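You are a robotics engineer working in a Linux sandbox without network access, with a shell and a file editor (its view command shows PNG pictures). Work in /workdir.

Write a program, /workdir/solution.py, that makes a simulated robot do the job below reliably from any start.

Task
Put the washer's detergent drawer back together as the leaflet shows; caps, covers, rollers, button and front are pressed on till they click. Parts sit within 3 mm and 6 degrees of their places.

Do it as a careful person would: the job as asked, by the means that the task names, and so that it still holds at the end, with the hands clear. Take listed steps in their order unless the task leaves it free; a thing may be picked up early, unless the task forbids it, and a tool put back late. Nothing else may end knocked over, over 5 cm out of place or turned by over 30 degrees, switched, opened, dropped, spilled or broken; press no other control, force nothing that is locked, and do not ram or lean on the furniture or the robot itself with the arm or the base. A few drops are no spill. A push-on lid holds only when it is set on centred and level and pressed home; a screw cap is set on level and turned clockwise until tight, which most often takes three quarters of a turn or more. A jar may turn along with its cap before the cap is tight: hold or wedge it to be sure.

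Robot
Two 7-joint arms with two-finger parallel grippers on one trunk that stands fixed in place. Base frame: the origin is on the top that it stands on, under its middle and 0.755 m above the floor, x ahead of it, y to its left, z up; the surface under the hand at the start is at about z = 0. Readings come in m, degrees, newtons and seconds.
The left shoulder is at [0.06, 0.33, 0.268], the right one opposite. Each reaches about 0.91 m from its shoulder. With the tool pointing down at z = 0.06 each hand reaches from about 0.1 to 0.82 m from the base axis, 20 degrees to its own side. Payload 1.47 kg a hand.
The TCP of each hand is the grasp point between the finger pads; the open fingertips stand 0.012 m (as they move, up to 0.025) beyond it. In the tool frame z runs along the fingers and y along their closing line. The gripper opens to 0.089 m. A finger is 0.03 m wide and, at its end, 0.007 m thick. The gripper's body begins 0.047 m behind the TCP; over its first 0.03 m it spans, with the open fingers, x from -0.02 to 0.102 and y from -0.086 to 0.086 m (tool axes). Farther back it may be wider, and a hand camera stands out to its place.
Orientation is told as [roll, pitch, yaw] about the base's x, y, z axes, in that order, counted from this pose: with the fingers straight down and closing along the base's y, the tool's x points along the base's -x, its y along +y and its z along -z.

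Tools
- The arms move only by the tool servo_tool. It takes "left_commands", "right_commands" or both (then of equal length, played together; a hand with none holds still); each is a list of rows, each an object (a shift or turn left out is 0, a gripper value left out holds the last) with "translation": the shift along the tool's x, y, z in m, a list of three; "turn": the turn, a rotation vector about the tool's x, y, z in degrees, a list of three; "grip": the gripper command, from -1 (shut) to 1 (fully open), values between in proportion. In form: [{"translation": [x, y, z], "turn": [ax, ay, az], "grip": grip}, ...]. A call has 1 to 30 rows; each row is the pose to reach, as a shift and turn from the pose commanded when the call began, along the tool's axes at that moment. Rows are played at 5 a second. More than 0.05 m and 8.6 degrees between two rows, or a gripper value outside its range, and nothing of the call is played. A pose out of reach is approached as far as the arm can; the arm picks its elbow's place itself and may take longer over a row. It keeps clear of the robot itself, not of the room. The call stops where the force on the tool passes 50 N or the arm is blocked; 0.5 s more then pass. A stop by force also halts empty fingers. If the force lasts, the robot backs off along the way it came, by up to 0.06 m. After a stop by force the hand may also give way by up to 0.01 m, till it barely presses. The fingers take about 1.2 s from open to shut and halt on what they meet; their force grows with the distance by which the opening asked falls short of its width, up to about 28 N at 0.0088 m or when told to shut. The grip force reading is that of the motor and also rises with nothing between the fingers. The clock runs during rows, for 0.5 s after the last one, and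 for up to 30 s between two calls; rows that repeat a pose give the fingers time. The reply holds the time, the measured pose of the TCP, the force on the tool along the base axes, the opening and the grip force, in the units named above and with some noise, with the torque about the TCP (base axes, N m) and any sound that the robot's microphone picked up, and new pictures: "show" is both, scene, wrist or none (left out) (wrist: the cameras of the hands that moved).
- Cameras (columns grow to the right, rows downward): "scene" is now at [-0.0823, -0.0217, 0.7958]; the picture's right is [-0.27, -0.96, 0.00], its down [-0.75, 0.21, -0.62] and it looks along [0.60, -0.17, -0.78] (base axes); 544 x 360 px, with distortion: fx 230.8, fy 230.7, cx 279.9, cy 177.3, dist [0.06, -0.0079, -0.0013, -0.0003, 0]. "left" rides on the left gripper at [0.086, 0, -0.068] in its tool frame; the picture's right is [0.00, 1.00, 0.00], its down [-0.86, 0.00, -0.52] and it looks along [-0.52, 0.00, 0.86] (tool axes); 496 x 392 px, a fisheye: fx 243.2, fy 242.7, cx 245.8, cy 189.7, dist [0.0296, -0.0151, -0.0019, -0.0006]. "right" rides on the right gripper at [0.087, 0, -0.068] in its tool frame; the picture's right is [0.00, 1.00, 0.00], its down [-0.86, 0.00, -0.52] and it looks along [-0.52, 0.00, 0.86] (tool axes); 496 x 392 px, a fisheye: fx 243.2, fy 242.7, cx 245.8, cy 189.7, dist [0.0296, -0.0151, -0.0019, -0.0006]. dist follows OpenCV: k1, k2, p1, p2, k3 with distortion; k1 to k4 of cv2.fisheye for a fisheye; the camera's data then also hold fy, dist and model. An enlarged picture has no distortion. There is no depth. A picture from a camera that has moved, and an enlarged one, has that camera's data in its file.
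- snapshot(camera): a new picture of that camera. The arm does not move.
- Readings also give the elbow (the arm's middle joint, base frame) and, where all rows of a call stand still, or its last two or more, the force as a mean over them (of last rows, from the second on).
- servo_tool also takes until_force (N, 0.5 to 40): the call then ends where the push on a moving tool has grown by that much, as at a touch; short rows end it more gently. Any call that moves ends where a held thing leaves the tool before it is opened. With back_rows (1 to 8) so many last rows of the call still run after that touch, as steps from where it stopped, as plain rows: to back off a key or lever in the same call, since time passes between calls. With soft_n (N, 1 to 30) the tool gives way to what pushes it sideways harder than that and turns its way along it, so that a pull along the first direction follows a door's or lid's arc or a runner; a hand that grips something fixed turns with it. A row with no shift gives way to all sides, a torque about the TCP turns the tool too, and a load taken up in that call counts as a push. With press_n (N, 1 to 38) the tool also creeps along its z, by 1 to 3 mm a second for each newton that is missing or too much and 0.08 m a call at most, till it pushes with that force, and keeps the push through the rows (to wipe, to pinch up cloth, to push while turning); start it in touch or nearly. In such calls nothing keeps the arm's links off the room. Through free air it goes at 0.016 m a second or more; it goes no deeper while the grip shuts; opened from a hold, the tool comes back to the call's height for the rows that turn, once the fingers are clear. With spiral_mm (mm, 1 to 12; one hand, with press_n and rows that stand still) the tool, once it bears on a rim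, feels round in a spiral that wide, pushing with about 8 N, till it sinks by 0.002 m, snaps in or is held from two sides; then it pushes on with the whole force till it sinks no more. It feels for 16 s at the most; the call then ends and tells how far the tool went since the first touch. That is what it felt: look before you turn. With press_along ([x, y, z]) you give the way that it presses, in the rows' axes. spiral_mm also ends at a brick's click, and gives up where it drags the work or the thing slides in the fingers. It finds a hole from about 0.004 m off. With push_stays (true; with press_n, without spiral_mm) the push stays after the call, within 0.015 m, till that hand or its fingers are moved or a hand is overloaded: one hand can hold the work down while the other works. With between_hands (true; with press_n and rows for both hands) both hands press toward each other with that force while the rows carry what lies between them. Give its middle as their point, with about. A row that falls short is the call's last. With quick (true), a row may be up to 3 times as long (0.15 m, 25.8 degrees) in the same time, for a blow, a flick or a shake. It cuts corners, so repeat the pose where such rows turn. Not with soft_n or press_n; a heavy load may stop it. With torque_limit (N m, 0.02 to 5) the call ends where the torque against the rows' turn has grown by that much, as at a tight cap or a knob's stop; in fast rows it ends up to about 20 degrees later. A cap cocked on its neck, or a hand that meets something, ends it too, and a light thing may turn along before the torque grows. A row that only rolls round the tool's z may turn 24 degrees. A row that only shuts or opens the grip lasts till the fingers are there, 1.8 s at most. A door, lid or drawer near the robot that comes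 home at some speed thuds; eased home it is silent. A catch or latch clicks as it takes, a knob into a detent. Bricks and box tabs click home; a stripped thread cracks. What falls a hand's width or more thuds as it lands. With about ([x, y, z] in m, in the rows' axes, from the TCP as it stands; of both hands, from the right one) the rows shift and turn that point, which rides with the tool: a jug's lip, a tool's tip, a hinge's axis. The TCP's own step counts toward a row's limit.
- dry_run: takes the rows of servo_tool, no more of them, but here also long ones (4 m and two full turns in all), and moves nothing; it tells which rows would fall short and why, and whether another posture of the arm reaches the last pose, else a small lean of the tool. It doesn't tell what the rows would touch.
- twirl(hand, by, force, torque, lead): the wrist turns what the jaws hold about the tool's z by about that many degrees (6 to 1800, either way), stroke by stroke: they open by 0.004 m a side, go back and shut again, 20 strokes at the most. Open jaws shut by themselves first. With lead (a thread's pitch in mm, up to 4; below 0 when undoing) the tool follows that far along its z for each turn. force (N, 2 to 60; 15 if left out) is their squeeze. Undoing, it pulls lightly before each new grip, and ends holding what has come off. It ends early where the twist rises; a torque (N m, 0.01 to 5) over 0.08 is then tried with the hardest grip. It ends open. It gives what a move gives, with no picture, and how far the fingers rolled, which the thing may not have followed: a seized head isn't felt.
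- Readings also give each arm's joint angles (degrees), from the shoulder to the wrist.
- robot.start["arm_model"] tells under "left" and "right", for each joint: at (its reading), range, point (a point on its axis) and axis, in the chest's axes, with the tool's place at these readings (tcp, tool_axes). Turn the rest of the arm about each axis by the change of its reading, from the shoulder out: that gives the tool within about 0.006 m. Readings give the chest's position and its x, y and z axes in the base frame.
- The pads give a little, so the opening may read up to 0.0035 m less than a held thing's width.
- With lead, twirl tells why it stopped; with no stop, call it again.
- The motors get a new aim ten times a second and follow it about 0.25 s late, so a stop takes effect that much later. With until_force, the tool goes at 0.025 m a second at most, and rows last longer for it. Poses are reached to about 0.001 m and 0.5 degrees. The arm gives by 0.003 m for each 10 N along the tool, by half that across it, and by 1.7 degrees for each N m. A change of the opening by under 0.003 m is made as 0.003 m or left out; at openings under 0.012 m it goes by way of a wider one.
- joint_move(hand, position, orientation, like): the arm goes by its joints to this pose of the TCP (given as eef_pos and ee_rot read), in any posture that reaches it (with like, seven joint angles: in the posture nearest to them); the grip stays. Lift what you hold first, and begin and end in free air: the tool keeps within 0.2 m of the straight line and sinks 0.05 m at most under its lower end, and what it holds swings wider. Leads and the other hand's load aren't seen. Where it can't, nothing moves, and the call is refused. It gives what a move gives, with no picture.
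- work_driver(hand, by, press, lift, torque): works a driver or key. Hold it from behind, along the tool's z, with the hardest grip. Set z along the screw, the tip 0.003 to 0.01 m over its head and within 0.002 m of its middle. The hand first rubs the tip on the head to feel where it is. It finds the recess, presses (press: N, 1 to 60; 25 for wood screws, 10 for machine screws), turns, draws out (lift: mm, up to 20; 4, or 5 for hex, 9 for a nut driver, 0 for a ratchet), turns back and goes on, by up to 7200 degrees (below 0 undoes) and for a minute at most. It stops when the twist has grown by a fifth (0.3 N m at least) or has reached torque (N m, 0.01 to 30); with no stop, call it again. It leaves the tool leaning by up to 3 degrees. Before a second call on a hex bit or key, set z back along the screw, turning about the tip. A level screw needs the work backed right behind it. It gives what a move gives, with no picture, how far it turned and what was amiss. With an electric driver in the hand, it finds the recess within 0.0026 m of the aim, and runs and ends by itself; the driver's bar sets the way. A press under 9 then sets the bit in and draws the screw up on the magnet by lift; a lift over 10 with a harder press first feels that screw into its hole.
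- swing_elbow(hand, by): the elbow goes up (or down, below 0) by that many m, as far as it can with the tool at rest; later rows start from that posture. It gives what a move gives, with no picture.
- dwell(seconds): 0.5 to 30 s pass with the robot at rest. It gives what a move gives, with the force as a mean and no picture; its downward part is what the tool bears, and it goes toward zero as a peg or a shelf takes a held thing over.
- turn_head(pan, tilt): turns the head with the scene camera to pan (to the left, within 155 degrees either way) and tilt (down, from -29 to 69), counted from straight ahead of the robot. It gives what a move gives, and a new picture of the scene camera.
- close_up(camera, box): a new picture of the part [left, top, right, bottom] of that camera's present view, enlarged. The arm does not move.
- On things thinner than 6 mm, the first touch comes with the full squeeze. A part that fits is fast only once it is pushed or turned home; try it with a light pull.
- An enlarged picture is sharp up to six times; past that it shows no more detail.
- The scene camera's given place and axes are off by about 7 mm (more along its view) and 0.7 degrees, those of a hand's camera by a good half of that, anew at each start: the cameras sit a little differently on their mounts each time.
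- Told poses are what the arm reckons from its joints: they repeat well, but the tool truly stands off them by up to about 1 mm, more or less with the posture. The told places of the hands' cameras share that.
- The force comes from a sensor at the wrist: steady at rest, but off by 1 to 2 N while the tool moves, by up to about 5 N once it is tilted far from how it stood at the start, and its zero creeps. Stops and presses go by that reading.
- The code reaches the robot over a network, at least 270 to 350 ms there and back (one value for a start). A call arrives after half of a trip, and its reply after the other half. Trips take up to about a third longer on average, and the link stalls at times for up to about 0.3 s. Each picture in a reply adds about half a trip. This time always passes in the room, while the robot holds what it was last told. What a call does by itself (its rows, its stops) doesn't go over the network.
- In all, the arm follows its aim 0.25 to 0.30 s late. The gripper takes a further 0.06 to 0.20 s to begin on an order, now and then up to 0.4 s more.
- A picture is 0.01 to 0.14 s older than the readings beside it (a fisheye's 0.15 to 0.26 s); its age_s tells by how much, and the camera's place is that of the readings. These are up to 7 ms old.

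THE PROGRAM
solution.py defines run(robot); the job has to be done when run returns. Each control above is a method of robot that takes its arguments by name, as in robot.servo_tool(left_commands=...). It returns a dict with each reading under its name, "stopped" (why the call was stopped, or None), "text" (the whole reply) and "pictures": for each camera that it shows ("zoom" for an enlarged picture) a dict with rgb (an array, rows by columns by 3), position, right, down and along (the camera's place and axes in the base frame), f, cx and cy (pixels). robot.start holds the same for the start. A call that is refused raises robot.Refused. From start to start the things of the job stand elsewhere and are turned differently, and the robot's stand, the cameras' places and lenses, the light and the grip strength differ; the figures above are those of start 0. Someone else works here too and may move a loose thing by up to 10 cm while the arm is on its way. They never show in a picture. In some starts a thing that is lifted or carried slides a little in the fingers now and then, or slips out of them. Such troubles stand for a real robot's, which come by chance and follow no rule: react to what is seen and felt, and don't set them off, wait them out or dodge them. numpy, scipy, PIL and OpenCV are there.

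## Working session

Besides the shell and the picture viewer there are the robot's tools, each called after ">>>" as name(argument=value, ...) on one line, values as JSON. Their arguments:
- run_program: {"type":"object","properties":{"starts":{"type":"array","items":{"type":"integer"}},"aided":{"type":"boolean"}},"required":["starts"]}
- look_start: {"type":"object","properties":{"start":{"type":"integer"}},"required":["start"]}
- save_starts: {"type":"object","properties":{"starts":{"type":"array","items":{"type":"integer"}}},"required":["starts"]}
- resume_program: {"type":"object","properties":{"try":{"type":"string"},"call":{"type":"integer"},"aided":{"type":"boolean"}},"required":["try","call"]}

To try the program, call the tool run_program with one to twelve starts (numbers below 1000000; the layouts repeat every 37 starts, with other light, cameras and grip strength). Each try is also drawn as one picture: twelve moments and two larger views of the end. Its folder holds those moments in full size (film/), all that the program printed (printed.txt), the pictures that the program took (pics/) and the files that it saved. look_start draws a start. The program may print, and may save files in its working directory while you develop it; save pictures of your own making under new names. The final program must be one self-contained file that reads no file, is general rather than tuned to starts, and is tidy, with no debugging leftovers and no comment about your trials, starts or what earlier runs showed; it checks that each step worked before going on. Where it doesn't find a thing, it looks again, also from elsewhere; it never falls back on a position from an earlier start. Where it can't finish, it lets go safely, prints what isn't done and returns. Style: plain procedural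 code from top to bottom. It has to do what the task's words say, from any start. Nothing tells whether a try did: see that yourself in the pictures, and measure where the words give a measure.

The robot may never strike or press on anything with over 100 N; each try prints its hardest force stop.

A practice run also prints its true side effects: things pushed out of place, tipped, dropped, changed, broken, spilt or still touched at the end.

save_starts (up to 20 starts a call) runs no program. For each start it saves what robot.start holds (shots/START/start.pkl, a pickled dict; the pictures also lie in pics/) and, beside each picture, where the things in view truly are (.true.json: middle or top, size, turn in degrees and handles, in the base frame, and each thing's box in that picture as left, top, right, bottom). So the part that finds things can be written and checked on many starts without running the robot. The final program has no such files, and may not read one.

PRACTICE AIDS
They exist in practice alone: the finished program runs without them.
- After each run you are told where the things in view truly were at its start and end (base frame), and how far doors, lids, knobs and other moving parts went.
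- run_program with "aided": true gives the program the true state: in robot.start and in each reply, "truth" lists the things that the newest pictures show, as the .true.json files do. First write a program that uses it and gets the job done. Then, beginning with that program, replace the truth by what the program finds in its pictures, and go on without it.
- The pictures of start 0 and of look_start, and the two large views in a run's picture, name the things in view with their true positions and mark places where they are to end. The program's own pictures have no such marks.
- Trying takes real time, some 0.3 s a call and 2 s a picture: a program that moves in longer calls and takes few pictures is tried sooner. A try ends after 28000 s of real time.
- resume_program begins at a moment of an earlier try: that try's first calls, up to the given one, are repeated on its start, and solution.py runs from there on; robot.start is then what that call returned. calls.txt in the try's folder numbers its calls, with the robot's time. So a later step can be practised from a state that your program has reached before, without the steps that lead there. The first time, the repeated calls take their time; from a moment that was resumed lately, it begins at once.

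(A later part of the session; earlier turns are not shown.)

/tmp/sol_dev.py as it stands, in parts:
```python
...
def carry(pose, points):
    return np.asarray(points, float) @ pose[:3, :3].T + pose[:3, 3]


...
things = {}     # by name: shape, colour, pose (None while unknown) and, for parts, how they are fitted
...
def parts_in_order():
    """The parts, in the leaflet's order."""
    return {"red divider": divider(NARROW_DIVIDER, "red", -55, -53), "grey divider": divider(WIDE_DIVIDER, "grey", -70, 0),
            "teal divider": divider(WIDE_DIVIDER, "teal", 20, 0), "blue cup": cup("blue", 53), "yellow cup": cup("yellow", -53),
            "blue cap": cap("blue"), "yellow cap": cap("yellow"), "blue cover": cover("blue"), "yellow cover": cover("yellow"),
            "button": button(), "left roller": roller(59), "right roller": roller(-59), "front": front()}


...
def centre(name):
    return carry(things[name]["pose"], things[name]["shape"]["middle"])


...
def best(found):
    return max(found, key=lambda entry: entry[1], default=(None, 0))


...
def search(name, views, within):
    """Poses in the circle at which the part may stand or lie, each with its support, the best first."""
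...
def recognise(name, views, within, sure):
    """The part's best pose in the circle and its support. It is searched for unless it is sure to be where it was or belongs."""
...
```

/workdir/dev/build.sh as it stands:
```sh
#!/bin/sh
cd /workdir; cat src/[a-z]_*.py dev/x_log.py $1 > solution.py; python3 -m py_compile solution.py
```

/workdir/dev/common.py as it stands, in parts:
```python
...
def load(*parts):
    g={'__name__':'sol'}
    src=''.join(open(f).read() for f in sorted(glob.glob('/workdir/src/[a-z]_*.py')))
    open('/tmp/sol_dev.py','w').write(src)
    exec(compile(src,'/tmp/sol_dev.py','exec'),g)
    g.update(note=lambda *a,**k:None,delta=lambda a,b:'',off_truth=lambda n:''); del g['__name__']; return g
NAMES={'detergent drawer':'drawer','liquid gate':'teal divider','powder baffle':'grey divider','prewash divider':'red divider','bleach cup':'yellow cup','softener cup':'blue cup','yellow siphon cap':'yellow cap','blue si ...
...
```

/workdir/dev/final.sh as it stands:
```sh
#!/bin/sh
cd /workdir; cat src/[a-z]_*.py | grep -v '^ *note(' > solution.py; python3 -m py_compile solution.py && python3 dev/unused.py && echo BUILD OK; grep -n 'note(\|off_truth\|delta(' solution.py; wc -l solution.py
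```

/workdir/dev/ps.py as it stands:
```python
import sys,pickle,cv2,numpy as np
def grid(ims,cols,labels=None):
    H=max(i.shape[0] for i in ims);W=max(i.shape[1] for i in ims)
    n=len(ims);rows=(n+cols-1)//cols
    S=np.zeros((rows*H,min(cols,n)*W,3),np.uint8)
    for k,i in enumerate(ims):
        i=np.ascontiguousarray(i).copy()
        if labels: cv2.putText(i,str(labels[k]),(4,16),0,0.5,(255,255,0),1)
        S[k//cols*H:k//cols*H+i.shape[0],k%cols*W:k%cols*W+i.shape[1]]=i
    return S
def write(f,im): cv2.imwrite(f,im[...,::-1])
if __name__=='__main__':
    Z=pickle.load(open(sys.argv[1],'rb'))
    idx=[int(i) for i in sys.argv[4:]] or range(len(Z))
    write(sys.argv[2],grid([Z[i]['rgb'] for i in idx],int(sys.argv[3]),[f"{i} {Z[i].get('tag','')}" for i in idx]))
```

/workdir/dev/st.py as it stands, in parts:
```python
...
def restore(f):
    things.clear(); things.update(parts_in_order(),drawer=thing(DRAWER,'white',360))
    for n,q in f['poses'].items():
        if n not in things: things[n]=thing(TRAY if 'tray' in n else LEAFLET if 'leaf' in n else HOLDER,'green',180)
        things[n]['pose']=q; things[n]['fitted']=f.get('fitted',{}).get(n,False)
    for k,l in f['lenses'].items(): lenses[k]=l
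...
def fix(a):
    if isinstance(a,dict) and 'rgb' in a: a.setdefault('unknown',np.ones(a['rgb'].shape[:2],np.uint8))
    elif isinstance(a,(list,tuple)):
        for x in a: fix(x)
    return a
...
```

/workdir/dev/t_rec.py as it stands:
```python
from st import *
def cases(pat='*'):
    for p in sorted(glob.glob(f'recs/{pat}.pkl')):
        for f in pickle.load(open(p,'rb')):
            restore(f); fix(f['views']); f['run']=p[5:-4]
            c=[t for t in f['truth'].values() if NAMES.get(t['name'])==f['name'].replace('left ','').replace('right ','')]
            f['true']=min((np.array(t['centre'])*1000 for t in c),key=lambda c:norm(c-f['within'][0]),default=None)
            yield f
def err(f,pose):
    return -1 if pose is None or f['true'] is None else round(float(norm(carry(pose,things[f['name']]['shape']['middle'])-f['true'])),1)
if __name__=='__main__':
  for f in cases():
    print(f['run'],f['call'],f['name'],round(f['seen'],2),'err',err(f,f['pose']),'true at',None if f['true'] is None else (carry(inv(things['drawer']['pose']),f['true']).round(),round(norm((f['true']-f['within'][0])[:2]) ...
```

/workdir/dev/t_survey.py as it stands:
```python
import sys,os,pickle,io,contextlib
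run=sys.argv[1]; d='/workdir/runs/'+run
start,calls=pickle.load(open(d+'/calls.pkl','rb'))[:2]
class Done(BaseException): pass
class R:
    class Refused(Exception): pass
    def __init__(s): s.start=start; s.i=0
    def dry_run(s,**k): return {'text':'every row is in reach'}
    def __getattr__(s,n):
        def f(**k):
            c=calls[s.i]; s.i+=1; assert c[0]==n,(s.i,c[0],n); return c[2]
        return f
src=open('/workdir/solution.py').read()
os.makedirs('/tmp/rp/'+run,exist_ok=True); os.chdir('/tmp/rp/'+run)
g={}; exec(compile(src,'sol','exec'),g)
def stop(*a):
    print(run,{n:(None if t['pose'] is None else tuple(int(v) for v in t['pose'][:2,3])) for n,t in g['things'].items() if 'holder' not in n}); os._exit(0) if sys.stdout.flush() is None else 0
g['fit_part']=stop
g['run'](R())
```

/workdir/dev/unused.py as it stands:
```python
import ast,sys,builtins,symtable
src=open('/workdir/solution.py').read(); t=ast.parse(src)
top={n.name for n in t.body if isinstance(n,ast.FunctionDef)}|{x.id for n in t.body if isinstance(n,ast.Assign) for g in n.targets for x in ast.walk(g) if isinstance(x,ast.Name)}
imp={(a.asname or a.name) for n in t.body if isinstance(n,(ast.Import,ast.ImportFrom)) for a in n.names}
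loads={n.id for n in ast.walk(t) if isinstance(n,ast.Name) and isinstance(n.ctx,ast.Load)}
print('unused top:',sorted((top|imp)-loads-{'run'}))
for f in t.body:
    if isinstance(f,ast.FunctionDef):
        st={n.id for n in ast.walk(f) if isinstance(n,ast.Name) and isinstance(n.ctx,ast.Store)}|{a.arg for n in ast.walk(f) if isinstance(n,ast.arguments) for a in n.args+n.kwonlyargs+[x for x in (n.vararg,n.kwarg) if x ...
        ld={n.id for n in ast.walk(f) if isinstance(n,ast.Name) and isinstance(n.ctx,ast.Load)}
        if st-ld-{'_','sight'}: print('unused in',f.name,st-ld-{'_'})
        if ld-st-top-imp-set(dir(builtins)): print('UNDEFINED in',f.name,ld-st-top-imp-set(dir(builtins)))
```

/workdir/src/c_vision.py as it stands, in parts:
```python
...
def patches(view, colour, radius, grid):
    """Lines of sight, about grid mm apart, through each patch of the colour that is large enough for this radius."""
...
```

```bash
cd /workdir; ls runs/040*/wood.pkl; cat dev/common.py; cat > dev/t_wood.py <<'E'
from st import *
only=sys.argv[2:] 
for p in sorted(glob.glob(f'../runs/040_start{sys.argv[1]}/wood.pkl')):
    D=pickle.load(open(p,'rb')); restore(D); fix(D['zones'])
    T=[t for t in D['truth'].values()]
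    for name in D['dropped']:
        if only and not any(o in name for o in only): continue
        c=[np.array(t['centre'])*1000 for t in T if NAMES.get(t['name'])==name.replace('left ','')]
        if 'roller' in name: c=[x for x in c if norm((x-centre('right roller'))[:2])>8] or c
        c=c[0]
        views,within=min(D['zones'],key=lambda z:norm((z[1][0]-c)[:2]))
        out=[]
        for w in within,(np.r_[c[:2]+25,20],70):
            t0=time.time(); found=search(name,views,w)
            errs=[norm(carry(q,things[name]['shape']['middle'])-c) for q,s in found]
            r=next((i for i,e in enumerate(errs) if e<18),None)
            out.append('rank %s seen %s best %.2f %ds'%(r,None if r is None else round(found[r][1],2),best(found)[1],time.time()-t0))
        print(p[8:-9],name,c.round(),round(norm((within[0]-c)[:2])),'|',' | '.join(out),flush=True)
E
cd dev; (OMP_NUM_THREADS=1 timeout 570 python3 t_wood.py '4[01][012][478]' > /tmp/w1.txt 2>&1 &); OMP_NUM_THREADS=1 timeout 570 python3 t_wood.py '[34]0[012][367]' > /tmp/w2.txt 2>&1; cat /tmp/w1.txt /tmp/w2.txt
```

```text
runs/040_start3017/wood.pkl
runs/040_start4003/wood.pkl
runs/040_start4024/wood.pkl
runs/040_start4026/wood.pkl
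runs/040_start4107/wood.pkl
runs/040_start4118/wood.pkl
import sys,pickle,glob,time
import numpy as np,cv2
from ps import grid,write
def load(*parts):
    g={'__name__':'sol'}
    src=''.join(open(f).read() for f in sorted(glob.glob('/workdir/src/[a-z]_*.py')))
    open('/tmp/sol_dev.py','w').write(src)
    exec(compile(src,'/tmp/sol_dev.py','exec'),g)
    g.update(note=lambda *a,**k:None,delta=lambda a,b:'',off_truth=lambda n:''); del g['__name__']; return g
NAMES={'detergent drawer':'drawer','liquid gate':'teal divider','powder baffle':'grey divider','prewash divider':'red divider','bleach cup':'yellow cup','softener cup':'blue cup','yellow siphon cap':'yellow cap','blue siphon cap':'blue cap','yellow cup cover':'yellow cover','blue cup cover':'blue cover','guide roller':'roller','release button':'button','drawer front panel':'front'}
def true_poses(G,truth):
    out=[]
    for t in truth:
        if t['name'] in NAMES:
            n=NAMES[t['name']]
            T=G['frame']((t['centre'][0]*1000,t['centre'][1]*1000,t['foot_top_z'][0]*1000),(0,0,t['yaw']-90))
            if n=='drawer': T=T@G['frame']((3,0,0))
            out.append((n,T,t))
    return out
040_start4024 button [ 436. -119.   14.] 124 | rank 0 seen 0.81 best 0.81 10s | rank 0 seen 0.81 best 0.81 6s
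040_start4024 red divider [ 611. -112.    2.] 120 | rank 0 seen 0.61 best 0.61 35s | rank 0 seen 0.61 best 0.61 21s
040_start4024 left roller [ 463. -133.    7.] 95 | rank 0 seen 0.9 best 0.90 9s | rank 0 seen 0.9 best 0.90 8s
040_start4024 yellow cap [ 446. -169.    9.] 90 | rank 0 seen 0.79 best 0.79 6s | rank 0 seen 0.79 best 0.79 4s
040_start4024 grey divider [ 601. -143.    4.] 91 | rank 0 seen 0.94 best 0.94 21s | rank 0 seen 0.94 best 0.94 10s
040_start4024 yellow cover [ 417. -378.   13.] 159 | rank 0 seen 0.89 best 0.89 10s | rank 0 seen 0.89 best 0.89 10s
040_start4107 button [ 537. -730.   14.] 240 | rank 0 seen 0.79 best 0.79 15s | rank 0 seen 0.79 best 0.79 9s
040_start4107 red divider [ 630. -283.    2.] 130 | rank 0 seen 0.9 best 0.90 17s | rank 0 seen 0.9 best 0.90 10s
040_start4107 left roller [491. -85.  12.] 121 | rank 0 seen 0.83 best 0.83 9s | rank 0 seen 0.83 best 0.83 6s
040_start4107 yellow cap [ 385. -165.    9.] 149 | rank 2 seen 0.48 best 0.57 12s | rank 0 seen 0.5 best 0.50 10s
040_start4107 grey divider [ 396. -267.   30.] 150 | rank None seen None best 0.53 38s | rank 0 seen 0.47 best 0.47 20s
040_start4107 yellow cover [483. -34.  13.] 133 | rank 0 seen 0.9 best 0.90 12s | rank 0 seen 0.9 best 0.90 9s
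040_start4118 button [ 328. -327.   14.] 239 | rank 0 seen 0.82 best 0.82 15s | rank 0 seen 0.82 best 0.82 5s
040_start4118 red divider [ 366. -298.    2.] 191 | rank 0 seen 0.86 best 0.86 28s | rank 0 seen 0.87 best 0.87 13s
040_start4118 left roller [421. -46.   7.] 174 | rank 0 seen 0.79 best 0.79 13s | rank 0 seen 0.79 best 0.79 6s
040_start4118 yellow cap [361.  53.   9.] 173 | rank 0 seen 0.72 best 0.72 6s | rank 0 seen 0.72 best 0.72 5s
040_start4118 grey divider [ 383. -228.    2.] 150 | rank 0 seen 0.89 best 0.89 20s | rank 0 seen 0.89 best 0.89 11s
040_start4118 yellow cover [ 628. -636.   13.] 176 | rank 0 seen 0.88 best 0.88 10s | rank 0 seen 0.88 best 0.88 10s
040_start3017 button [595. -68.  14.] 147 | rank 0 seen 0.87 best 0.87 15s | rank 0 seen 0.87 best 0.87 9s
040_start3017 red divider [431. -21.   2.] 149 | rank 0 seen 0.85 best 0.85 29s | rank 0 seen 0.85 best 0.85 13s
040_start3017 left roller [ 441. -624.   67.] 161 | rank None seen None best 0.76 10s | rank None seen None best 0.77 5s
040_start3017 yellow cap [493. 207.  36.] 123 | rank None seen None best 0.80 8s | rank None seen None best 0.00 0s
040_start3017 grey divider [ 529. -444.   35.] 46 | rank None seen None best 0.89 33s | rank None seen None best 0.64 13s
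040_start3017 yellow cover [578.  64.  18.] 55 | rank None seen None best 0.68 32s | rank None seen None best 0.00 0s
040_start4003 button [ 439. -473.   14.] 93 | rank 0 seen 0.64 best 0.64 20s | rank 0 seen 0.64 best 0.64 10s
040_start4003 red divider [ 421. -658.    2.] 200 | rank 0 seen 0.85 best 0.85 19s | rank 0 seen 0.84 best 0.84 9s
040_start4003 left roller [ 406. -194.    7.] 124 | rank 0 seen 0.66 best 0.66 19s | rank 0 seen 0.66 best 0.66 11s
040_start4003 yellow cap [ 386. -434.    9.] 155 | rank 0 seen 0.84 best 0.84 5s | rank 0 seen 0.84 best 0.84 4s
040_start4003 grey divider [ 462. -428.   10.] 92 | rank 0 seen 0.78 best 0.78 24s | rank 0 seen 0.79 best 0.79 10s
040_start4003 yellow cover [ 422. -511.   13.] 110 | rank 0 seen 0.81 best 0.81 12s | rank 0 seen 0.81 best 0.81 9s
040_start4026 button [ 497. -415.   19.] 82 | rank 0 seen 0.64 best 0.64 20s | rank 0 seen 0.64 best 0.64 12s
040_start4026 red divider [ 674. -136.    2.] 158 | rank 0 seen 0.54 best 0.54 33s | rank 0 seen 0.55 best 0.55 9s
040_start4026 left roller [380. -88.   7.] 187 | rank 0 seen 0.78 best 0.78 8s | rank 0 seen 0.78 best 0.78 5s
040_start4026 yellow cap [ 502. -352.   31.] 141 | rank 0 seen 0.75 best 0.75 4s | rank 0 seen 0.75 best 0.75 4s
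040_start4026 grey divider [535. -83.   2.] 117 | rank 0 seen 0.76 best 0.76 23s | rank 0 seen 0.76 best 0.76 10s
040_start4026 yellow cover [619. -84.  13.] 146 | rank 0 seen 0.9 best 0.90 12s | rank 0 seen 0.9 best 0.90 8s
```

```bash
cd /workdir; sh dev/build.sh; OMP_NUM_THREADS=1 python3 dev/t_survey.py 039_start4118 | tr ',' ' ' | grep -o "'button': ([^)]*)"; cd dev; cat > t_rec5.py <<'E'
from t_rec import *
import st
k=0
for f in cases():
    sh=things[f['name']]['shape']; grid=np.clip(sh['radius']/9,2.5,7)
    n=max(len(list(patches(v,things[f['name']]['colour'],sh['radius'],grid))) for v in f['views'])
    if n<=14: continue
    k+=1
    if k%2!=int(sys.argv[1]): continue
    t0=time.time(); pose,seen=recognise(f['name'],f['views'],f['within'],f['sure'])
    print(f['run'],f['call'],f['name'],n,'was',round(f['seen'],2),err(f,f['pose']),'now',round(seen,2),err(f,pose),round(time.time()-t0),flush=True)
print('affected',k)
E
(OMP_NUM_THREADS=1 timeout 480 python3 t_rec5.py 0 > /tmp/r0.txt 2>&1 &); OMP_NUM_THREADS=1 timeout 480 python3 t_rec5.py 1 > /tmp/r1.txt 2>&1; sleep 20; cat /tmp/r0.txt /tmp/r1.txt
```

```text
'button': (619  214)
affected 0
affected 0
```

```bash
cd /workdir; sh dev/final.sh; grep -n "open(\|pickle\|imwrite\|truth\|_LOG\|time\.sleep" solution.py; grep -n "#" solution.py | grep -v "# -----" ; awk 'length>160' solution.py | wc -l; python3 -m pyflakes solution.py 2>&1 | head; cp solution.py dev/solution_041.py; python3 -c "
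print([(s,s%37) for s in [4995+k for k in (1,2,5,9,11,13,16,18,22,27,31,35)]])"
```

```text
unused top: []
BUILD OK
1860 solution.py
220:HAND = "right"  # the one that fits the parts
222:link = {}       # the robot and its latest readings
223:aims = {}       # the pose that each hand is commanded to
224:lenses = {}     # for each camera: a whole picture, its told place, the correction to that, and its colour cast
433:# Ranges of hue, saturation and value.
505:    points = points + 1.5 * unit(eye - points)      # what a point rests on doesn't hide it
541:        if shape is LEAFLET:    # the parts are printed on it
723:things = {}     # by name: shape, colour, pose (None while unknown) and, for parts, how they are fitted
724:held = {}       # the part in the hand: its name, its hold (the tool's pose in its frame) and the opening
937:    stretch = 5 if max(lean_of(here), lean_of(goal)) > 42 else len(path)     # the elbow wanders fast when the tool leans far
949:SEEN = 0.4      # the least support with which a thing counts as seen
950:SURE = 0.5      # the support with which a lost part needn't be looked for any further
951:SWEEP = [np.array([530, y, 20.0]) for y in (-200, -490, 90)]    # where the camera is aimed to cover the table
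985:        # The first view tells the line of sight, the others how far along it the part lies.
1069:        # On its seat many of its edges fall on those of its host; only the others tell whether it is there.
1623:            # The arm gives under the push, upward and away from its shoulder; the command makes up for both.
1712:# The leaflet is a board on a foot. Its x runs down the page to the foot, its z out of the page.
1713:LEAFLET_PLACE = frame((275, 0, 133), 60 * Y)    # upright, in the free space between the arms
0
python3.13: No module named pyflakes
[(4996, 1), (4997, 2), (5000, 5), (5004, 9), (5006, 11), (5008, 13), (5011, 16), (5013, 18), (5017, 22), (5022, 27), (5026, 31), (5030, 35)]
```

>>> run_program(starts=[4996,4997,5000,5004,5006,5008,5011,5013,5017,5022,5026,5030])

```text
start 4996: the program ran to its end; ended at 904 s after 471 calls; force stops 0; side effects: none; picture: runs/041_start4996/film.png
truly, at the start (base frame, m): detergent drawer middle [0.532, -0.194, 0.024], turned 100.0 degrees; liquid gate middle [0.522, -0.576, 0.035], turned 92.0 degrees; powder baffle middle [0.519, -0.496, 0.035], turned 92.0 degrees; prewash divider middle [0.516, -0.421, 0.035], turned 92.0 degrees; bleach cup middle [0.475, 0.01, 0.031], turned 90.0 degrees; softener cup middle [0.475, 0.083, 0.031], turned 90.0 degrees; yellow siphon cap middle [0.493, 0.157, 0.036], turned 90.0 degrees; yellow cup cover middle [0.578, 0.014, 0.018], turned 90.0 degrees; guide roller middle [0.584, -0.501, 0.012], turned 92.0 degrees; blue siphon cap middle [0.437, 0.157, 0.036], turned 90.0 degrees; blue cup cover middle [0.578, 0.087, 0.018], turned 90.0 degrees; guide roller middle [0.582, -0.437, 0.012], turned 92.0 degrees; release button middle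 [0.57, 0.165, 0.019], turned 90.0 degrees; drawer front panel middle [0.451, -0.503, 0.04], turned 92.0 degrees; detergent drawer leaflet middle [0.26, -0.2, 0.133], turned 90.0 degrees; green drying tray middle [0.51, 0.095, 0.006], turned 90.0 degrees
truly, at the end (base frame, m): detergent drawer middle [0.539, -0.192, 0.024], turned 100.0 degrees; liquid gate middle [0.562, -0.188, 0.034], turned 100.0 degrees; powder baffle middle [0.473, -0.204, 0.034], turned 100.0 degrees; prewash divider middle [0.497, -0.253, 0.034], turned 100.0 degrees; bleach cup middle [0.596, -0.236, 0.03], turned 100.0 degrees; softener cup middle [0.578, -0.131, 0.03], turned 100.0 degrees; yellow siphon cap middle [0.568, -0.241, 0.043], turned 56.0 degrees; yellow cup cover middle [0.618, -0.232, 0.062], turned 100.0 degrees; guide roller middle [0.418, -0.154, 0.031], turned 116.0 degrees; blue siphon cap middle [0.55, -0.136, 0.043], turned 70.0 degrees; blue cup cover middle [0.6, -0.127, 0.062], turned 100.0 degrees; guide roller middle [0.438, -0.27, 0.031], turned 140.0 degrees; release button middle [0.469, -0.151, 0.048], turned 128.0 degrees; drawer front panel middle [0.653, -0.173, 0.04], turned 100.0 degrees; detergent drawer leaflet middle [0.26, -0.2, 0.133], turned 90.0 degrees; green drying tray middle [0.519, -0.501, 0.009], turned 92.0 degrees
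right roller: stopped in row 4 (right hand): the held thing left the tool; the commanded pose is now the measured one
right roller: stopped in row 9 (right hand): the held thing left the tool; the commanded pose is now the measured one
right roller: the hand has met something on its way down
The drawer is back together.

start 4997: the program ran to its end; ended at 909 s after 459 calls; force stops 0; side effects: none; picture: runs/041_start4997/film.png
truly, at the start (base frame, m): detergent drawer middle [0.561, -0.236, 0.024], turned 91.0 degrees; liquid gate middle [0.581, -0.64, 0.035], turned 94.0 degrees; powder baffle middle [0.575, -0.561, 0.035], turned 94.0 degrees; prewash divider middle [0.57, -0.486, 0.035], turned 94.0 degrees; bleach cup middle [0.525, -0.04, 0.031], turned 90.0 degrees; softener cup middle [0.525, 0.033, 0.031], turned 90.0 degrees; yellow siphon cap middle [0.543, 0.107, 0.036], turned 90.0 degrees; yellow cup cover middle [0.628, -0.036, 0.018], turned 90.0 degrees; guide roller middle [0.64, -0.563, 0.012], turned 94.0 degrees; blue siphon cap middle [0.487, 0.107, 0.036], turned 90.0 degrees; blue cup cover middle [0.628, 0.037, 0.018], turned 90.0 degrees; guide roller middle [0.636, -0.499, 0.012], turned 94.0 degrees; release button middle [0.62, 0.115, 0.019], turned 90.0 degrees; drawer front panel middle [0.507, -0.571, 0.04], turned 94.0 degrees; green drying tray middle [0.56, 0.045, 0.006], turned 90.0 degrees; detergent drawer leaflet middle [0.609, -0.21, 0.099], turned 98.0 degrees
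truly, at the end (base frame, m): detergent drawer middle [0.568, -0.235, 0.024], turned 91.0 degrees; liquid gate middle [0.592, -0.235, 0.034], turned 90.0 degrees; powder baffle middle [0.502, -0.236, 0.034], turned 91.0 degrees; prewash divider middle [0.517, -0.288, 0.034], turned 90.0 degrees; bleach cup middle [0.618, -0.288, 0.03], turned 91.0 degrees; softener cup middle [0.617, -0.182, 0.03], turned 90.0 degrees; yellow siphon cap middle [0.59, -0.289, 0.043], turned 71.0 degrees; yellow cup cover middle [0.64, -0.288, 0.062], turned 91.0 degrees; guide roller middle [0.455, -0.177, 0.031], turned 115.0 degrees; blue siphon cap middle [0.589, -0.182, 0.043], turned 67.0 degrees; blue cup cover middle [0.639, -0.182, 0.062], turned 90.0 degrees; guide roller middle [0.456, -0.295, 0.031], turned 104.0 degrees; release button middle [0.506, -0.183, 0.048], turned 121.0 degrees; drawer front panel middle [0.683, -0.234, 0.04], turned 91.0 degrees; green drying tray middle [0.56, 0.045, 0.006], turned 90.0 degrees; green drying tray middle [0.575, -0.566, 0.009], turned 94.0 degrees
The drawer is back together.

start 5000: the program ran to its end; ended at 904 s after 469 calls; force stops 0; side effects: none; picture: runs/041_start5000/film.png
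truly, at the start (base frame, m): detergent drawer middle [0.535, -0.137, 0.024], turned 85.0 degrees; liquid gate middle [0.513, -0.534, 0.035], turned 90.0 degrees; powder baffle middle [0.514, -0.454, 0.035], turned 90.0 degrees; prewash divider middle [0.514, -0.379, 0.035], turned 90.0 degrees; bleach cup middle [0.475, 0.06, 0.031], turned 90.0 degrees; softener cup middle [0.475, 0.133, 0.031], turned 90.0 degrees; yellow siphon cap middle [0.493, 0.207, 0.036], turned 90.0 degrees; yellow cup cover middle [0.578, 0.064, 0.018], turned 90.0 degrees; guide roller middle [0.579, -0.461, 0.012], turned 90.0 degrees; blue siphon cap middle [0.437, 0.207, 0.036], turned 90.0 degrees; blue cup cover middle [0.578, 0.137, 0.018], turned 90.0 degrees; guide roller middle [0.579, -0.397, 0.012], turned 90.0 degrees; release button middle [0.57, 0.215, 0.019], turned 90.0 degrees; drawer front panel middle [0.446, -0.459, 0.04], turned 90.0 degrees; detergent drawer leaflet middle [0.26, -0.15, 0.133], turned 90.0 degrees; green drying tray middle [0.51, 0.145, 0.006], turned 90.0 degrees
truly, at the end (base frame, m): detergent drawer middle [0.539, -0.137, 0.024], turned 85.0 degrees; liquid gate middle [0.562, -0.14, 0.034], turned 85.0 degrees; powder baffle middle [0.472, -0.131, 0.034], turned 85.0 degrees; prewash divider middle [0.482, -0.186, 0.034], turned 85.0 degrees; bleach cup middle [0.583, -0.195, 0.03], turned 85.0 degrees; softener cup middle [0.592, -0.089, 0.03], turned 85.0 degrees; yellow siphon cap middle [0.555, -0.192, 0.043], turned 82.0 degrees; yellow cup cover middle [0.605, -0.197, 0.062], turned 85.0 degrees; guide roller middle [0.421, -0.186, 0.031], turned 99.0 degrees; blue siphon cap middle [0.564, -0.087, 0.043], turned 70.0 degrees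; blue cup cover middle [0.614, -0.091, 0.062], turned 85.0 degrees; guide roller middle [0.432, -0.069, 0.031], turned 88.0 degrees; release button middle [0.482, -0.079, 0.048], turned 113.0 degrees; drawer front panel middle [0.653, -0.148, 0.04], turned 85.0 degrees; detergent drawer leaflet middle [0.26, -0.15, 0.133], turned 90.0 degrees; green drying tray middle [0.51, 0.145, 0.006], turned 90.0 degrees
grey divider: stopped in row 9 (right hand): the held thing left the tool; the commanded pose is now the measured one
blue cover: stopped in row 7 (right hand): the held thing left the tool; the commanded pose is now the measured one
The drawer is back together.

start 5004: the program ran to its end; ended at 728 s after 414 calls; force stops 0; side effects: none; picture: runs/041_start5004/film.png
truly, at the start (base frame, m): detergent drawer middle [0.513, -0.169, 0.024], turned 78.0 degrees; liquid gate middle [0.515, -0.538, 0.035], turned 85.0 degrees; powder baffle middle [0.521, -0.458, 0.035], turned 85.0 degrees; prewash divider middle [0.527, -0.383, 0.035], turned 85.0 degrees; bleach cup middle [0.475, 0.06, 0.031], turned 90.0 degrees; softener cup middle [0.475, 0.133, 0.031], turned 90.0 degrees; yellow siphon cap middle [0.493, 0.207, 0.036], turned 90.0 degrees; yellow cup cover middle [0.578, 0.064, 0.018], turned 90.0 degrees; guide roller middle [0.586, -0.47, 0.012], turned 85.0 degrees; blue siphon cap middle [0.437, 0.207, 0.036], turned 90.0 degrees; blue cup cover middle [0.578, 0.137, 0.018], turned 90.0 degrees; guide roller middle [0.591, -0.407, 0.012], turned 85.0 degrees; release button middle [0.57, 0.215, 0.019], turned 90.0 degrees; drawer front panel middle [0.453, -0.458, 0.04], turned 85.0 degrees; detergent drawer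 leaflet middle [0.257, -0.143, 0.133], turned 89.0 degrees; green drying tray middle [0.51, 0.145, 0.006], turned 90.0 degrees
truly, at the end (base frame, m): detergent drawer middle [0.518, -0.17, 0.024], turned 78.0 degrees; liquid gate middle [0.54, -0.175, 0.034], turned 78.0 degrees; powder baffle middle [0.452, -0.156, 0.034], turned 78.0 degrees; prewash divider middle [0.456, -0.212, 0.034], turned 78.0 degrees; bleach cup middle [0.555, -0.232, 0.03], turned 78.0 degrees; softener cup middle [0.576, -0.128, 0.03], turned 78.0 degrees; yellow siphon cap middle [0.527, -0.227, 0.043], turned 62.0 degrees; yellow cup cover middle [0.576, -0.237, 0.062], turned 78.0 degrees; guide roller middle [0.395, -0.205, 0.031], turned 87.0 degrees; blue siphon cap middle [0.549, -0.122, 0.043], turned 81.0 degrees; blue cup cover middle [0.598, -0.133, 0.062], turned 78.0 degrees; guide roller middle [0.419, -0.089, 0.031], turned 93.0 degrees; release button middle [0.468, -0.106, 0.048], turned 107.0 degrees; drawer front panel middle [0.63, -0.194, 0.04], turned 78.0 degrees; detergent drawer leaflet middle [0.257, -0.143, 0.133], turned 89.0 degrees; green drying tray middle [0.52, -0.463, 0.009], turned 85.0 degrees
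The drawer is back together.

start 5006: the program ran to its end; ended at 1164 s after 549 calls; force stops 0; side effects: none; picture: runs/041_start5006/film.png
truly, at the start (base frame, m): detergent drawer middle [0.578, -0.13, 0.024], turned 96.0 degrees; liquid gate middle [0.57, -0.532, 0.035], turned 94.0 degrees; powder baffle middle [0.565, -0.452, 0.035], turned 94.0 degrees; prewash divider middle [0.56, -0.377, 0.035], turned 94.0 degrees; bleach cup middle [0.525, 0.06, 0.031], turned 90.0 degrees; softener cup middle [0.525, 0.133, 0.031], turned 90.0 degrees; yellow siphon cap middle [0.543, 0.207, 0.036], turned 90.0 degrees; yellow cup cover middle [0.628, 0.064, 0.018], turned 90.0 degrees; guide roller middle [0.63, -0.455, 0.012], turned 94.0 degrees; blue siphon cap middle [0.487, 0.207, 0.036], turned 90.0 degrees; blue cup cover middle [0.628, 0.137, 0.018], turned 90.0 degrees; guide roller middle [0.626, -0.391, 0.012], turned 94.0 degrees; release button middle [0.62, 0.215, 0.019], turned 90.0 degrees; drawer front panel middle [0.497, -0.461, 0.04], turned 94.0 degrees; detergent drawer leaflet middle [0.421, -0.145, 0.104], turned 108.0 degrees; green drying tray middle [0.565, -0.457, 0.009], turned 94.0 degrees
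truly, at the end (base frame, m): detergent drawer middle [0.584, -0.129, 0.024], turned 96.0 degrees; liquid gate middle [0.607, -0.127, 0.034], turned 96.0 degrees; powder baffle middle [0.517, -0.136, 0.034], turned 96.0 degrees; prewash divider middle [0.538, -0.186, 0.034], turned 95.0 degrees; bleach cup middle [0.639, -0.176, 0.03], turned 96.0 degrees; softener cup middle [0.627, -0.071, 0.03], turned 96.0 degrees; yellow siphon cap middle [0.611, -0.179, 0.043], turned 78.0 degrees; yellow cup cover middle [0.661, -0.173, 0.062], turned 97.0 degrees; guide roller middle [0.478, -0.199, 0.031], turned 92.0 degrees; blue siphon cap middle [0.599, -0.074, 0.043], turned 81.0 degrees; blue cup cover middle [0.649, -0.069, 0.062], turned 96.0 degrees; guide roller middle [0.465, -0.082, 0.031], turned 102.0 degrees; release button middle [0.517, -0.082, 0.048], turned 108.0 degrees; drawer front panel middle [0.698, -0.117, 0.04], turned 96.0 degrees; green drying tray middle [0.56, 0.145, 0.006], turned 90.0 degrees; detergent drawer leaflet middle [0.24, -0.001, 0.133], turned 91.0 degrees
red divider: stopped in row 8 (right hand): the held thing left the tool; the commanded pose is now the measured one
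teal divider: stopped in row 5 (right hand): the held thing left the tool; the commanded pose is now the measured one
right roller: the fingers haven't got it properly
The drawer is back together.

start 5008: the program ran to its end; ended at 781 s after 417 calls; force stops 0; side effects: none; picture: runs/041_start5008/film.png
truly, at the start (base frame, m): detergent drawer middle [0.513, -0.163, 0.024], turned 99.0 degrees; liquid gate middle [0.515, -0.521, 0.035], turned 88.0 degrees; powder baffle middle [0.517, -0.441, 0.035], turned 88.0 degrees; prewash divider middle [0.519, -0.366, 0.035], turned 88.0 degrees; bleach cup middle [0.475, 0.06, 0.031], turned 90.0 degrees; softener cup middle [0.475, 0.133, 0.031], turned 90.0 degrees; yellow siphon cap middle [0.493, 0.207, 0.036], turned 90.0 degrees; yellow cup cover middle [0.578, 0.064, 0.018], turned 90.0 degrees; guide roller middle [0.582, -0.45, 0.012], turned 88.0 degrees; blue siphon cap middle [0.437, 0.207, 0.036], turned 90.0 degrees; blue cup cover middle [0.578, 0.137, 0.018], turned 90.0 degrees; guide roller middle [0.584, -0.386, 0.012], turned 88.0 degrees; release button middle [0.57, 0.215, 0.019], turned 90.0 degrees; drawer front panel middle [0.449, -0.444, 0.04], turned 88.0 degrees; green drying tray middle [0.51, 0.145, 0.006], turned 90.0 degrees; detergent drawer leaflet middle [0.26, -0.15, 0.133], turned 90.0 degrees
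truly, at the end (base frame, m): detergent drawer middle [0.517, -0.163, 0.024], turned 100.0 degrees; liquid gate middle [0.54, -0.159, 0.034], turned 100.0 degrees; powder baffle middle [0.451, -0.175, 0.034], turned 100.0 degrees; prewash divider middle [0.475, -0.224, 0.034], turned 100.0 degrees; bleach cup middle [0.574, -0.206, 0.03], turned 100.0 degrees; softener cup middle [0.556, -0.102, 0.03], turned 100.0 degrees; yellow siphon cap middle [0.546, -0.211, 0.043], turned 86.0 degrees; yellow cup cover middle [0.595, -0.203, 0.062], turned 99.0 degrees; guide roller middle [0.415, -0.24, 0.031], turned 95.0 degrees; blue siphon cap middle [0.528, -0.107, 0.043], turned 74.0 degrees; blue cup cover middle [0.577, -0.099, 0.062], turned 100.0 degrees; guide roller middle [0.395, -0.124, 0.031], turned 91.0 degrees; release button middle [0.447, -0.121, 0.048], turned 126.0 degrees; drawer front panel middle [0.63, -0.143, 0.04], turned 100.0 degrees; detergent drawer leaflet middle [0.26, -0.15, 0.133], turned 90.0 degrees; green drying tray middle [0.517, -0.446, 0.009], turned 88.0 degrees
The drawer is back together.

start 5011: the program ran to its end; ended at 756 s after 407 calls; force stops 0; side effects: none; picture: runs/041_start5011/film.png
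truly, at the start (base frame, m): detergent drawer middle [0.529, -0.256, 0.024], turned 70.0 degrees; liquid gate middle [0.493, -0.621, 0.035], turned 84.0 degrees; powder baffle middle [0.502, -0.541, 0.035], turned 84.0 degrees; prewash divider middle [0.51, -0.467, 0.035], turned 84.0 degrees; bleach cup middle [0.475, -0.04, 0.031], turned 90.0 degrees; softener cup middle [0.475, 0.033, 0.031], turned 90.0 degrees; yellow siphon cap middle [0.493, 0.107, 0.036], turned 90.0 degrees; yellow cup cover middle [0.578, -0.036, 0.018], turned 90.0 degrees; guide roller middle [0.566, -0.555, 0.012], turned 84.0 degrees; blue siphon cap middle [0.437, 0.107, 0.036], turned 90.0 degrees; blue cup cover middle [0.578, 0.037, 0.018], turned 90.0 degrees; guide roller middle [0.573, -0.492, 0.012], turned 84.0 degrees; release button middle [0.57, 0.115, 0.019], turned 90.0 degrees; drawer front panel middle [0.434, -0.539, 0.04], turned 84.0 degrees; detergent drawer leaflet middle [0.26, -0.25, 0.133], turned 90.0 degrees; green drying tray middle [0.51, 0.045, 0.006], turned 90.0 degrees
truly, at the end (base frame, m): detergent drawer middle [0.534, -0.26, 0.024], turned 70.0 degrees; liquid gate middle [0.556, -0.268, 0.034], turned 70.0 degrees; powder baffle middle [0.471, -0.236, 0.034], turned 70.0 degrees; prewash divider middle [0.467, -0.291, 0.034], turned 70.0 degrees; bleach cup middle [0.561, -0.326, 0.03], turned 70.0 degrees; softener cup middle [0.598, -0.227, 0.03], turned 70.0 degrees; yellow siphon cap middle [0.535, -0.317, 0.043], turned 52.0 degrees; yellow cup cover middle [0.582, -0.334, 0.062], turned 70.0 degrees; guide roller middle [0.408, -0.276, 0.031], turned 83.0 degrees; blue siphon cap middle [0.572, -0.217, 0.043], turned 72.0 degrees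; blue cup cover middle [0.619, -0.235, 0.062], turned 70.0 degrees; guide roller middle [0.448, -0.165, 0.031], turned 83.0 degrees; release button middle [0.494, -0.189, 0.048], turned 88.0 degrees; drawer front panel middle [0.642, -0.299, 0.04], turned 70.0 degrees; detergent drawer leaflet middle [0.26, -0.25, 0.133], turned 90.0 degrees; green drying tray middle [0.501, -0.546, 0.009], turned 84.0 degrees
The drawer is back together.

start 5013: the program ran to its end; ended at 1017 s after 493 calls; force stops 0; side effects: none; picture: runs/041_start5013/film.png
truly, at the start (base frame, m): liquid gate middle [0.573, -0.642, 0.035], turned 89.0 degrees; powder baffle middle [0.575, -0.562, 0.035], turned 89.0 degrees; prewash divider middle [0.577, -0.487, 0.035], turned 89.0 degrees; bleach cup middle [0.529, -0.011, 0.031], turned 91.0 degrees; softener cup middle [0.527, 0.061, 0.031], turned 91.0 degrees; yellow siphon cap middle [0.543, 0.136, 0.036], turned 91.0 degrees; yellow cup cover middle [0.632, -0.005, 0.018], turned 91.0 degrees; guide roller middle [0.64, -0.57, 0.012], turned 89.0 degrees; blue siphon cap middle [0.487, 0.135, 0.036], turned 91.0 degrees; blue cup cover middle [0.63, 0.068, 0.018], turned 91.0 degrees; release button middle [0.62, 0.146, 0.019], turned 91.0 degrees; drawer front panel middle [0.507, -0.566, 0.04], turned 88.0 degrees; detergent drawer leaflet middle [0.526, -0.238, 0.094], turned 95.0 degrees; green drying tray middle [0.562, 0.074, 0.006], turned 91.0 degrees
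truly, at the end (base frame, m): detergent drawer middle [0.594, -0.258, 0.024], turned 78.0 degrees; liquid gate middle [0.617, -0.262, 0.034], turned 79.0 degrees; powder baffle middle [0.528, -0.244, 0.034], turned 78.0 degrees; prewash divider middle [0.532, -0.299, 0.034], turned 78.0 degrees; bleach cup middle [0.631, -0.32, 0.03], turned 78.0 degrees; softener cup middle [0.652, -0.216, 0.03], turned 78.0 degrees; yellow siphon cap middle [0.603, -0.314, 0.043], turned 56.0 degrees; yellow cup cover middle [0.652, -0.324, 0.062], turned 78.0 degrees; guide roller middle [0.471, -0.293, 0.031], turned 95.0 degrees; blue siphon cap middle [0.625, -0.21, 0.043], turned 67.0 degrees; blue cup cover middle [0.674, -0.22, 0.062], turned 78.0 degrees; guide roller middle [0.495, -0.177, 0.031], turned 85.0 degrees; release button middle [0.544, -0.193, 0.048], turned 105.0 degrees; drawer front panel middle [0.706, -0.281, 0.04], turned 78.0 degrees; green drying tray middle [0.575, -0.567, 0.009], turned 89.0 degrees
yellow cup: the fingers haven't got it properly
The drawer is back together.

start 5017: the program ran to its end; ended at 1565 s after 741 calls; force stops 0; side effects: none; picture: runs/041_start5017/film.png
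truly, at the start (base frame, m): detergent drawer middle [0.582, -0.191, 0.024], turned 82.0 degrees; liquid gate middle [0.549, -0.579, 0.035], turned 84.0 degrees; powder baffle middle [0.557, -0.5, 0.035], turned 84.0 degrees; prewash divider middle [0.565, -0.425, 0.035], turned 84.0 degrees; bleach cup middle [0.557, 0.053, 0.031], turned 91.0 degrees; softener cup middle [0.527, 0.109, 0.031], turned 94.0 degrees; yellow siphon cap middle [0.54, 0.184, 0.036], turned 94.0 degrees; yellow cup cover middle [0.636, 0.047, 0.018], turned 92.0 degrees; guide roller middle [0.621, -0.513, 0.012], turned 84.0 degrees; blue siphon cap middle [0.484, 0.18, 0.036], turned 94.0 degrees; blue cup cover middle [0.629, 0.12, 0.018], turned 94.0 degrees; guide roller middle [0.627, -0.449, 0.012], turned 84.0 degrees; release button middle [0.616, 0.197, 0.019], turned 94.0 degrees; drawer front panel middle [0.49, -0.498, 0.04], turned 84.0 degrees; detergent drawer leaflet middle [0.463, -0.165, 0.097], turned 127.0 degrees; green drying tray middle [0.561, 0.123, 0.006], turned 94.0 degrees
truly, at the end (base frame, m): detergent drawer middle [0.587, -0.19, 0.024], turned 83.0 degrees; liquid gate middle [0.61, -0.193, 0.034], turned 83.0 degrees; powder baffle middle [0.521, -0.181, 0.034], turned 83.0 degrees; prewash divider middle [0.529, -0.236, 0.034], turned 83.0 degrees; bleach cup middle [0.63, -0.249, 0.03], turned 83.0 degrees; softener cup middle [0.643, -0.144, 0.03], turned 83.0 degrees; yellow siphon cap middle [0.602, -0.245, 0.043], turned 22.0 degrees; yellow cup cover middle [0.651, -0.251, 0.062], turned 82.0 degrees; guide roller middle [0.468, -0.235, 0.031], turned 92.0 degrees; blue siphon cap middle [0.615, -0.14, 0.043], turned -59.0 degrees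; blue cup cover middle [0.665, -0.146, 0.062], turned 83.0 degrees; guide roller middle [0.483, -0.117, 0.031], turned 92.0 degrees; release button middle [0.532, -0.13, 0.048], turned 113.0 degrees; drawer front panel middle [0.702, -0.204, 0.04], turned 83.0 degrees; green drying tray middle [0.557, -0.505, 0.009], turned 84.0 degrees; detergent drawer leaflet middle [0.255, -0.001, 0.133], turned 91.0 degrees
blue cup: stopped in row 9 (right hand): the held thing left the tool; the commanded pose is now the measured one
blue cap: the hand has met something on its way down
blue cap: stopped in row 13 (right hand): the held thing left the tool; the commanded pose is now the measured one
yellow cap: stopped in row 9 (right hand): the held thing left the tool; the commanded pose is now the measured one
yellow cap: stopped in row 13 (right hand): the held thing left the tool; the commanded pose is now the measured one
The drawer is back together.

start 5022: the program ran to its end; ended at 823 s after 435 calls; force stops 0; side effects: none; picture: runs/041_start5022/film.png
truly, at the start (base frame, m): detergent drawer middle [0.534, -0.13, 0.024], turned 89.0 degrees; liquid gate middle [0.532, -0.534, 0.035], turned 101.0 degrees; powder baffle middle [0.517, -0.455, 0.035], turned 101.0 degrees; prewash divider middle [0.503, -0.382, 0.035], turned 101.0 degrees; bleach cup middle [0.475, 0.06, 0.031], turned 90.0 degrees; softener cup middle [0.475, 0.133, 0.031], turned 90.0 degrees; yellow siphon cap middle [0.493, 0.207, 0.036], turned 90.0 degrees; yellow cup cover middle [0.578, 0.064, 0.018], turned 90.0 degrees; guide roller middle [0.582, -0.45, 0.012], turned 101.0 degrees; blue siphon cap middle [0.437, 0.207, 0.036], turned 90.0 degrees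; blue cup cover middle [0.578, 0.137, 0.018], turned 90.0 degrees; guide roller middle [0.57, -0.387, 0.012], turned 101.0 degrees; release button middle [0.57, 0.215, 0.019], turned 90.0 degrees; drawer front panel middle [0.451, -0.473, 0.04], turned 101.0 degrees; detergent drawer leaflet middle [0.26, -0.15, 0.133], turned 90.0 degrees; green drying tray middle [0.51, 0.145, 0.006], turned 90.0 degrees
truly, at the end (base frame, m): detergent drawer middle [0.538, -0.13, 0.024], turned 89.0 degrees; liquid gate middle [0.561, -0.13, 0.034], turned 88.0 degrees; powder baffle middle [0.471, -0.128, 0.034], turned 89.0 degrees; prewash divider middle [0.485, -0.181, 0.034], turned 88.0 degrees; bleach cup middle [0.585, -0.184, 0.03], turned 88.0 degrees; softener cup middle [0.588, -0.078, 0.03], turned 88.0 degrees; yellow siphon cap middle [0.557, -0.183, 0.043], turned 81.0 degrees; yellow cup cover middle [0.607, -0.184, 0.062], turned 88.0 degrees; guide roller middle [0.423, -0.186, 0.031], turned 104.0 degrees; blue siphon cap middle [0.56, -0.077, 0.043], turned 72.0 degrees; blue cup cover middle [0.61, -0.078, 0.062], turned 88.0 degrees; guide roller middle [0.426, -0.068, 0.031], turned 101.0 degrees; release button middle [0.477, -0.075, 0.048], turned 115.0 degrees; drawer front panel middle [0.653, -0.133, 0.04], turned 89.0 degrees; detergent drawer leaflet middle [0.26, -0.15, 0.133], turned 90.0 degrees; green drying tray middle [0.51, 0.145, 0.006], turned 90.0 degrees
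blue cup: stopped in row 6 (right hand): the held thing left the tool; the commanded pose is now the measured one
The drawer is back together.

start 5026: the program ran to its end; ended at 1067 s after 515 calls; force stops 0; side effects: none; picture: runs/041_start5026/film.png
truly, at the start (base frame, m): detergent drawer middle [0.567, -0.256, 0.024], turned 80.0 degrees; liquid gate middle [0.544, -0.623, 0.035], turned 88.0 degrees; powder baffle middle [0.547, -0.544, 0.035], turned 88.0 degrees; prewash divider middle [0.55, -0.469, 0.035], turned 88.0 degrees; bleach cup middle [0.529, -0.039, 0.031], turned 90.0 degrees; softener cup middle [0.525, 0.033, 0.031], turned 90.0 degrees; yellow siphon cap middle [0.543, 0.107, 0.036], turned 90.0 degrees; yellow cup cover middle [0.628, -0.036, 0.018], turned 90.0 degrees; guide roller middle [0.611, -0.553, 0.012], turned 88.0 degrees; blue siphon cap middle [0.487, 0.107, 0.036], turned 90.0 degrees; blue cup cover middle [0.628, 0.037, 0.018], turned 90.0 degrees; guide roller middle [0.614, -0.489, 0.012], turned 88.0 degrees; release button middle [0.62, 0.115, 0.019], turned 90.0 degrees; drawer front panel middle [0.479, -0.547, 0.04], turned 87.0 degrees; detergent drawer leaflet middle [0.636, -0.214, 0.105], turned 97.0 degrees; green drying tray middle [0.56, 0.045, 0.006], turned 90.0 degrees
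truly, at the end (base frame, m): detergent drawer middle [0.575, -0.255, 0.024], turned 80.0 degrees; liquid gate middle [0.598, -0.259, 0.034], turned 80.0 degrees; powder baffle middle [0.509, -0.243, 0.034], turned 79.0 degrees; prewash divider middle [0.514, -0.298, 0.034], turned 80.0 degrees; bleach cup middle [0.613, -0.316, 0.03], turned 80.0 degrees; softener cup middle [0.632, -0.212, 0.03], turned 80.0 degrees; yellow siphon cap middle [0.585, -0.311, 0.043], turned 61.0 degrees; yellow cup cover middle [0.635, -0.32, 0.062], turned 80.0 degrees; guide roller middle [0.453, -0.293, 0.031], turned 95.0 degrees; blue siphon cap middle [0.604, -0.207, 0.043], turned 62.0 degrees; blue cup cover middle [0.653, -0.216, 0.062], turned 80.0 degrees; guide roller middle [0.474, -0.177, 0.031], turned 94.0 degrees; release button middle [0.523, -0.192, 0.048], turned 110.0 degrees; drawer front panel middle [0.688, -0.276, 0.04], turned 80.0 degrees; green drying tray middle [0.547, -0.549, 0.009], turned 88.0 degrees; green drying tray middle [0.56, 0.045, 0.006], turned 90.0 degrees
blue cup: stopped in row 6 (right hand): the held thing left the tool; the commanded pose is now the measured one
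blue cup: stopped in row 7 (right hand): the held thing left the tool; the commanded pose is now the measured one
blue cup: the hand has met something on its way down
The drawer is back together.

start 5030: the program ran to its end; ended at 905 s after 459 calls; force stops 0; side effects: none; picture: runs/041_start5030/film.png
truly, at the start (base frame, m): detergent drawer middle [0.554, -0.237, 0.024], turned 92.0 degrees; liquid gate middle [0.547, -0.628, 0.035], turned 88.0 degrees; powder baffle middle [0.55, -0.548, 0.035], turned 88.0 degrees; prewash divider middle [0.552, -0.473, 0.035], turned 88.0 degrees; bleach cup middle [0.525, -0.04, 0.031], turned 90.0 degrees; softener cup middle [0.525, 0.033, 0.031], turned 90.0 degrees; yellow siphon cap middle [0.543, 0.107, 0.036], turned 90.0 degrees; yellow cup cover middle [0.628, -0.036, 0.018], turned 90.0 degrees; guide roller middle [0.614, -0.557, 0.012], turned 88.0 degrees; blue siphon cap middle [0.487, 0.107, 0.036], turned 90.0 degrees; blue cup cover middle [0.628, 0.037, 0.018], turned 90.0 degrees; guide roller middle [0.616, -0.493, 0.012], turned 88.0 degrees; release button middle [0.62, 0.115, 0.019], turned 90.0 degrees; drawer front panel middle [0.481, -0.551, 0.04], turned 88.0 degrees; detergent drawer leaflet middle [0.609, -0.205, 0.099], turned 98.0 degrees; green drying tray middle [0.56, 0.045, 0.006], turned 90.0 degrees
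truly, at the end (base frame, m): detergent drawer middle [0.557, -0.236, 0.024], turned 92.0 degrees; liquid gate middle [0.58, -0.235, 0.034], turned 92.0 degrees; powder baffle middle [0.49, -0.239, 0.034], turned 92.0 degrees; prewash divider middle [0.507, -0.291, 0.034], turned 92.0 degrees; bleach cup middle [0.608, -0.287, 0.03], turned 93.0 degrees; softener cup middle [0.603, -0.181, 0.03], turned 92.0 degrees; yellow siphon cap middle [0.58, -0.289, 0.043], turned 75.0 degrees; yellow cup cover middle [0.63, -0.286, 0.062], turned 93.0 degrees; guide roller middle [0.441, -0.182, 0.031], turned 104.0 degrees; blue siphon cap middle [0.575, -0.183, 0.043], turned 67.0 degrees; blue cup cover middle [0.625, -0.181, 0.062], turned 92.0 degrees; guide roller middle [0.446, -0.3, 0.031], turned 103.0 degrees; release button middle [0.493, -0.186, 0.048], turned 122.0 degrees; drawer front panel middle [0.672, -0.232, 0.04], turned 92.0 degrees; green drying tray middle [0.56, 0.045, 0.006], turned 90.0 degrees; green drying tray middle [0.549, -0.553, 0.009], turned 88.0 degrees
The drawer is back together.
```

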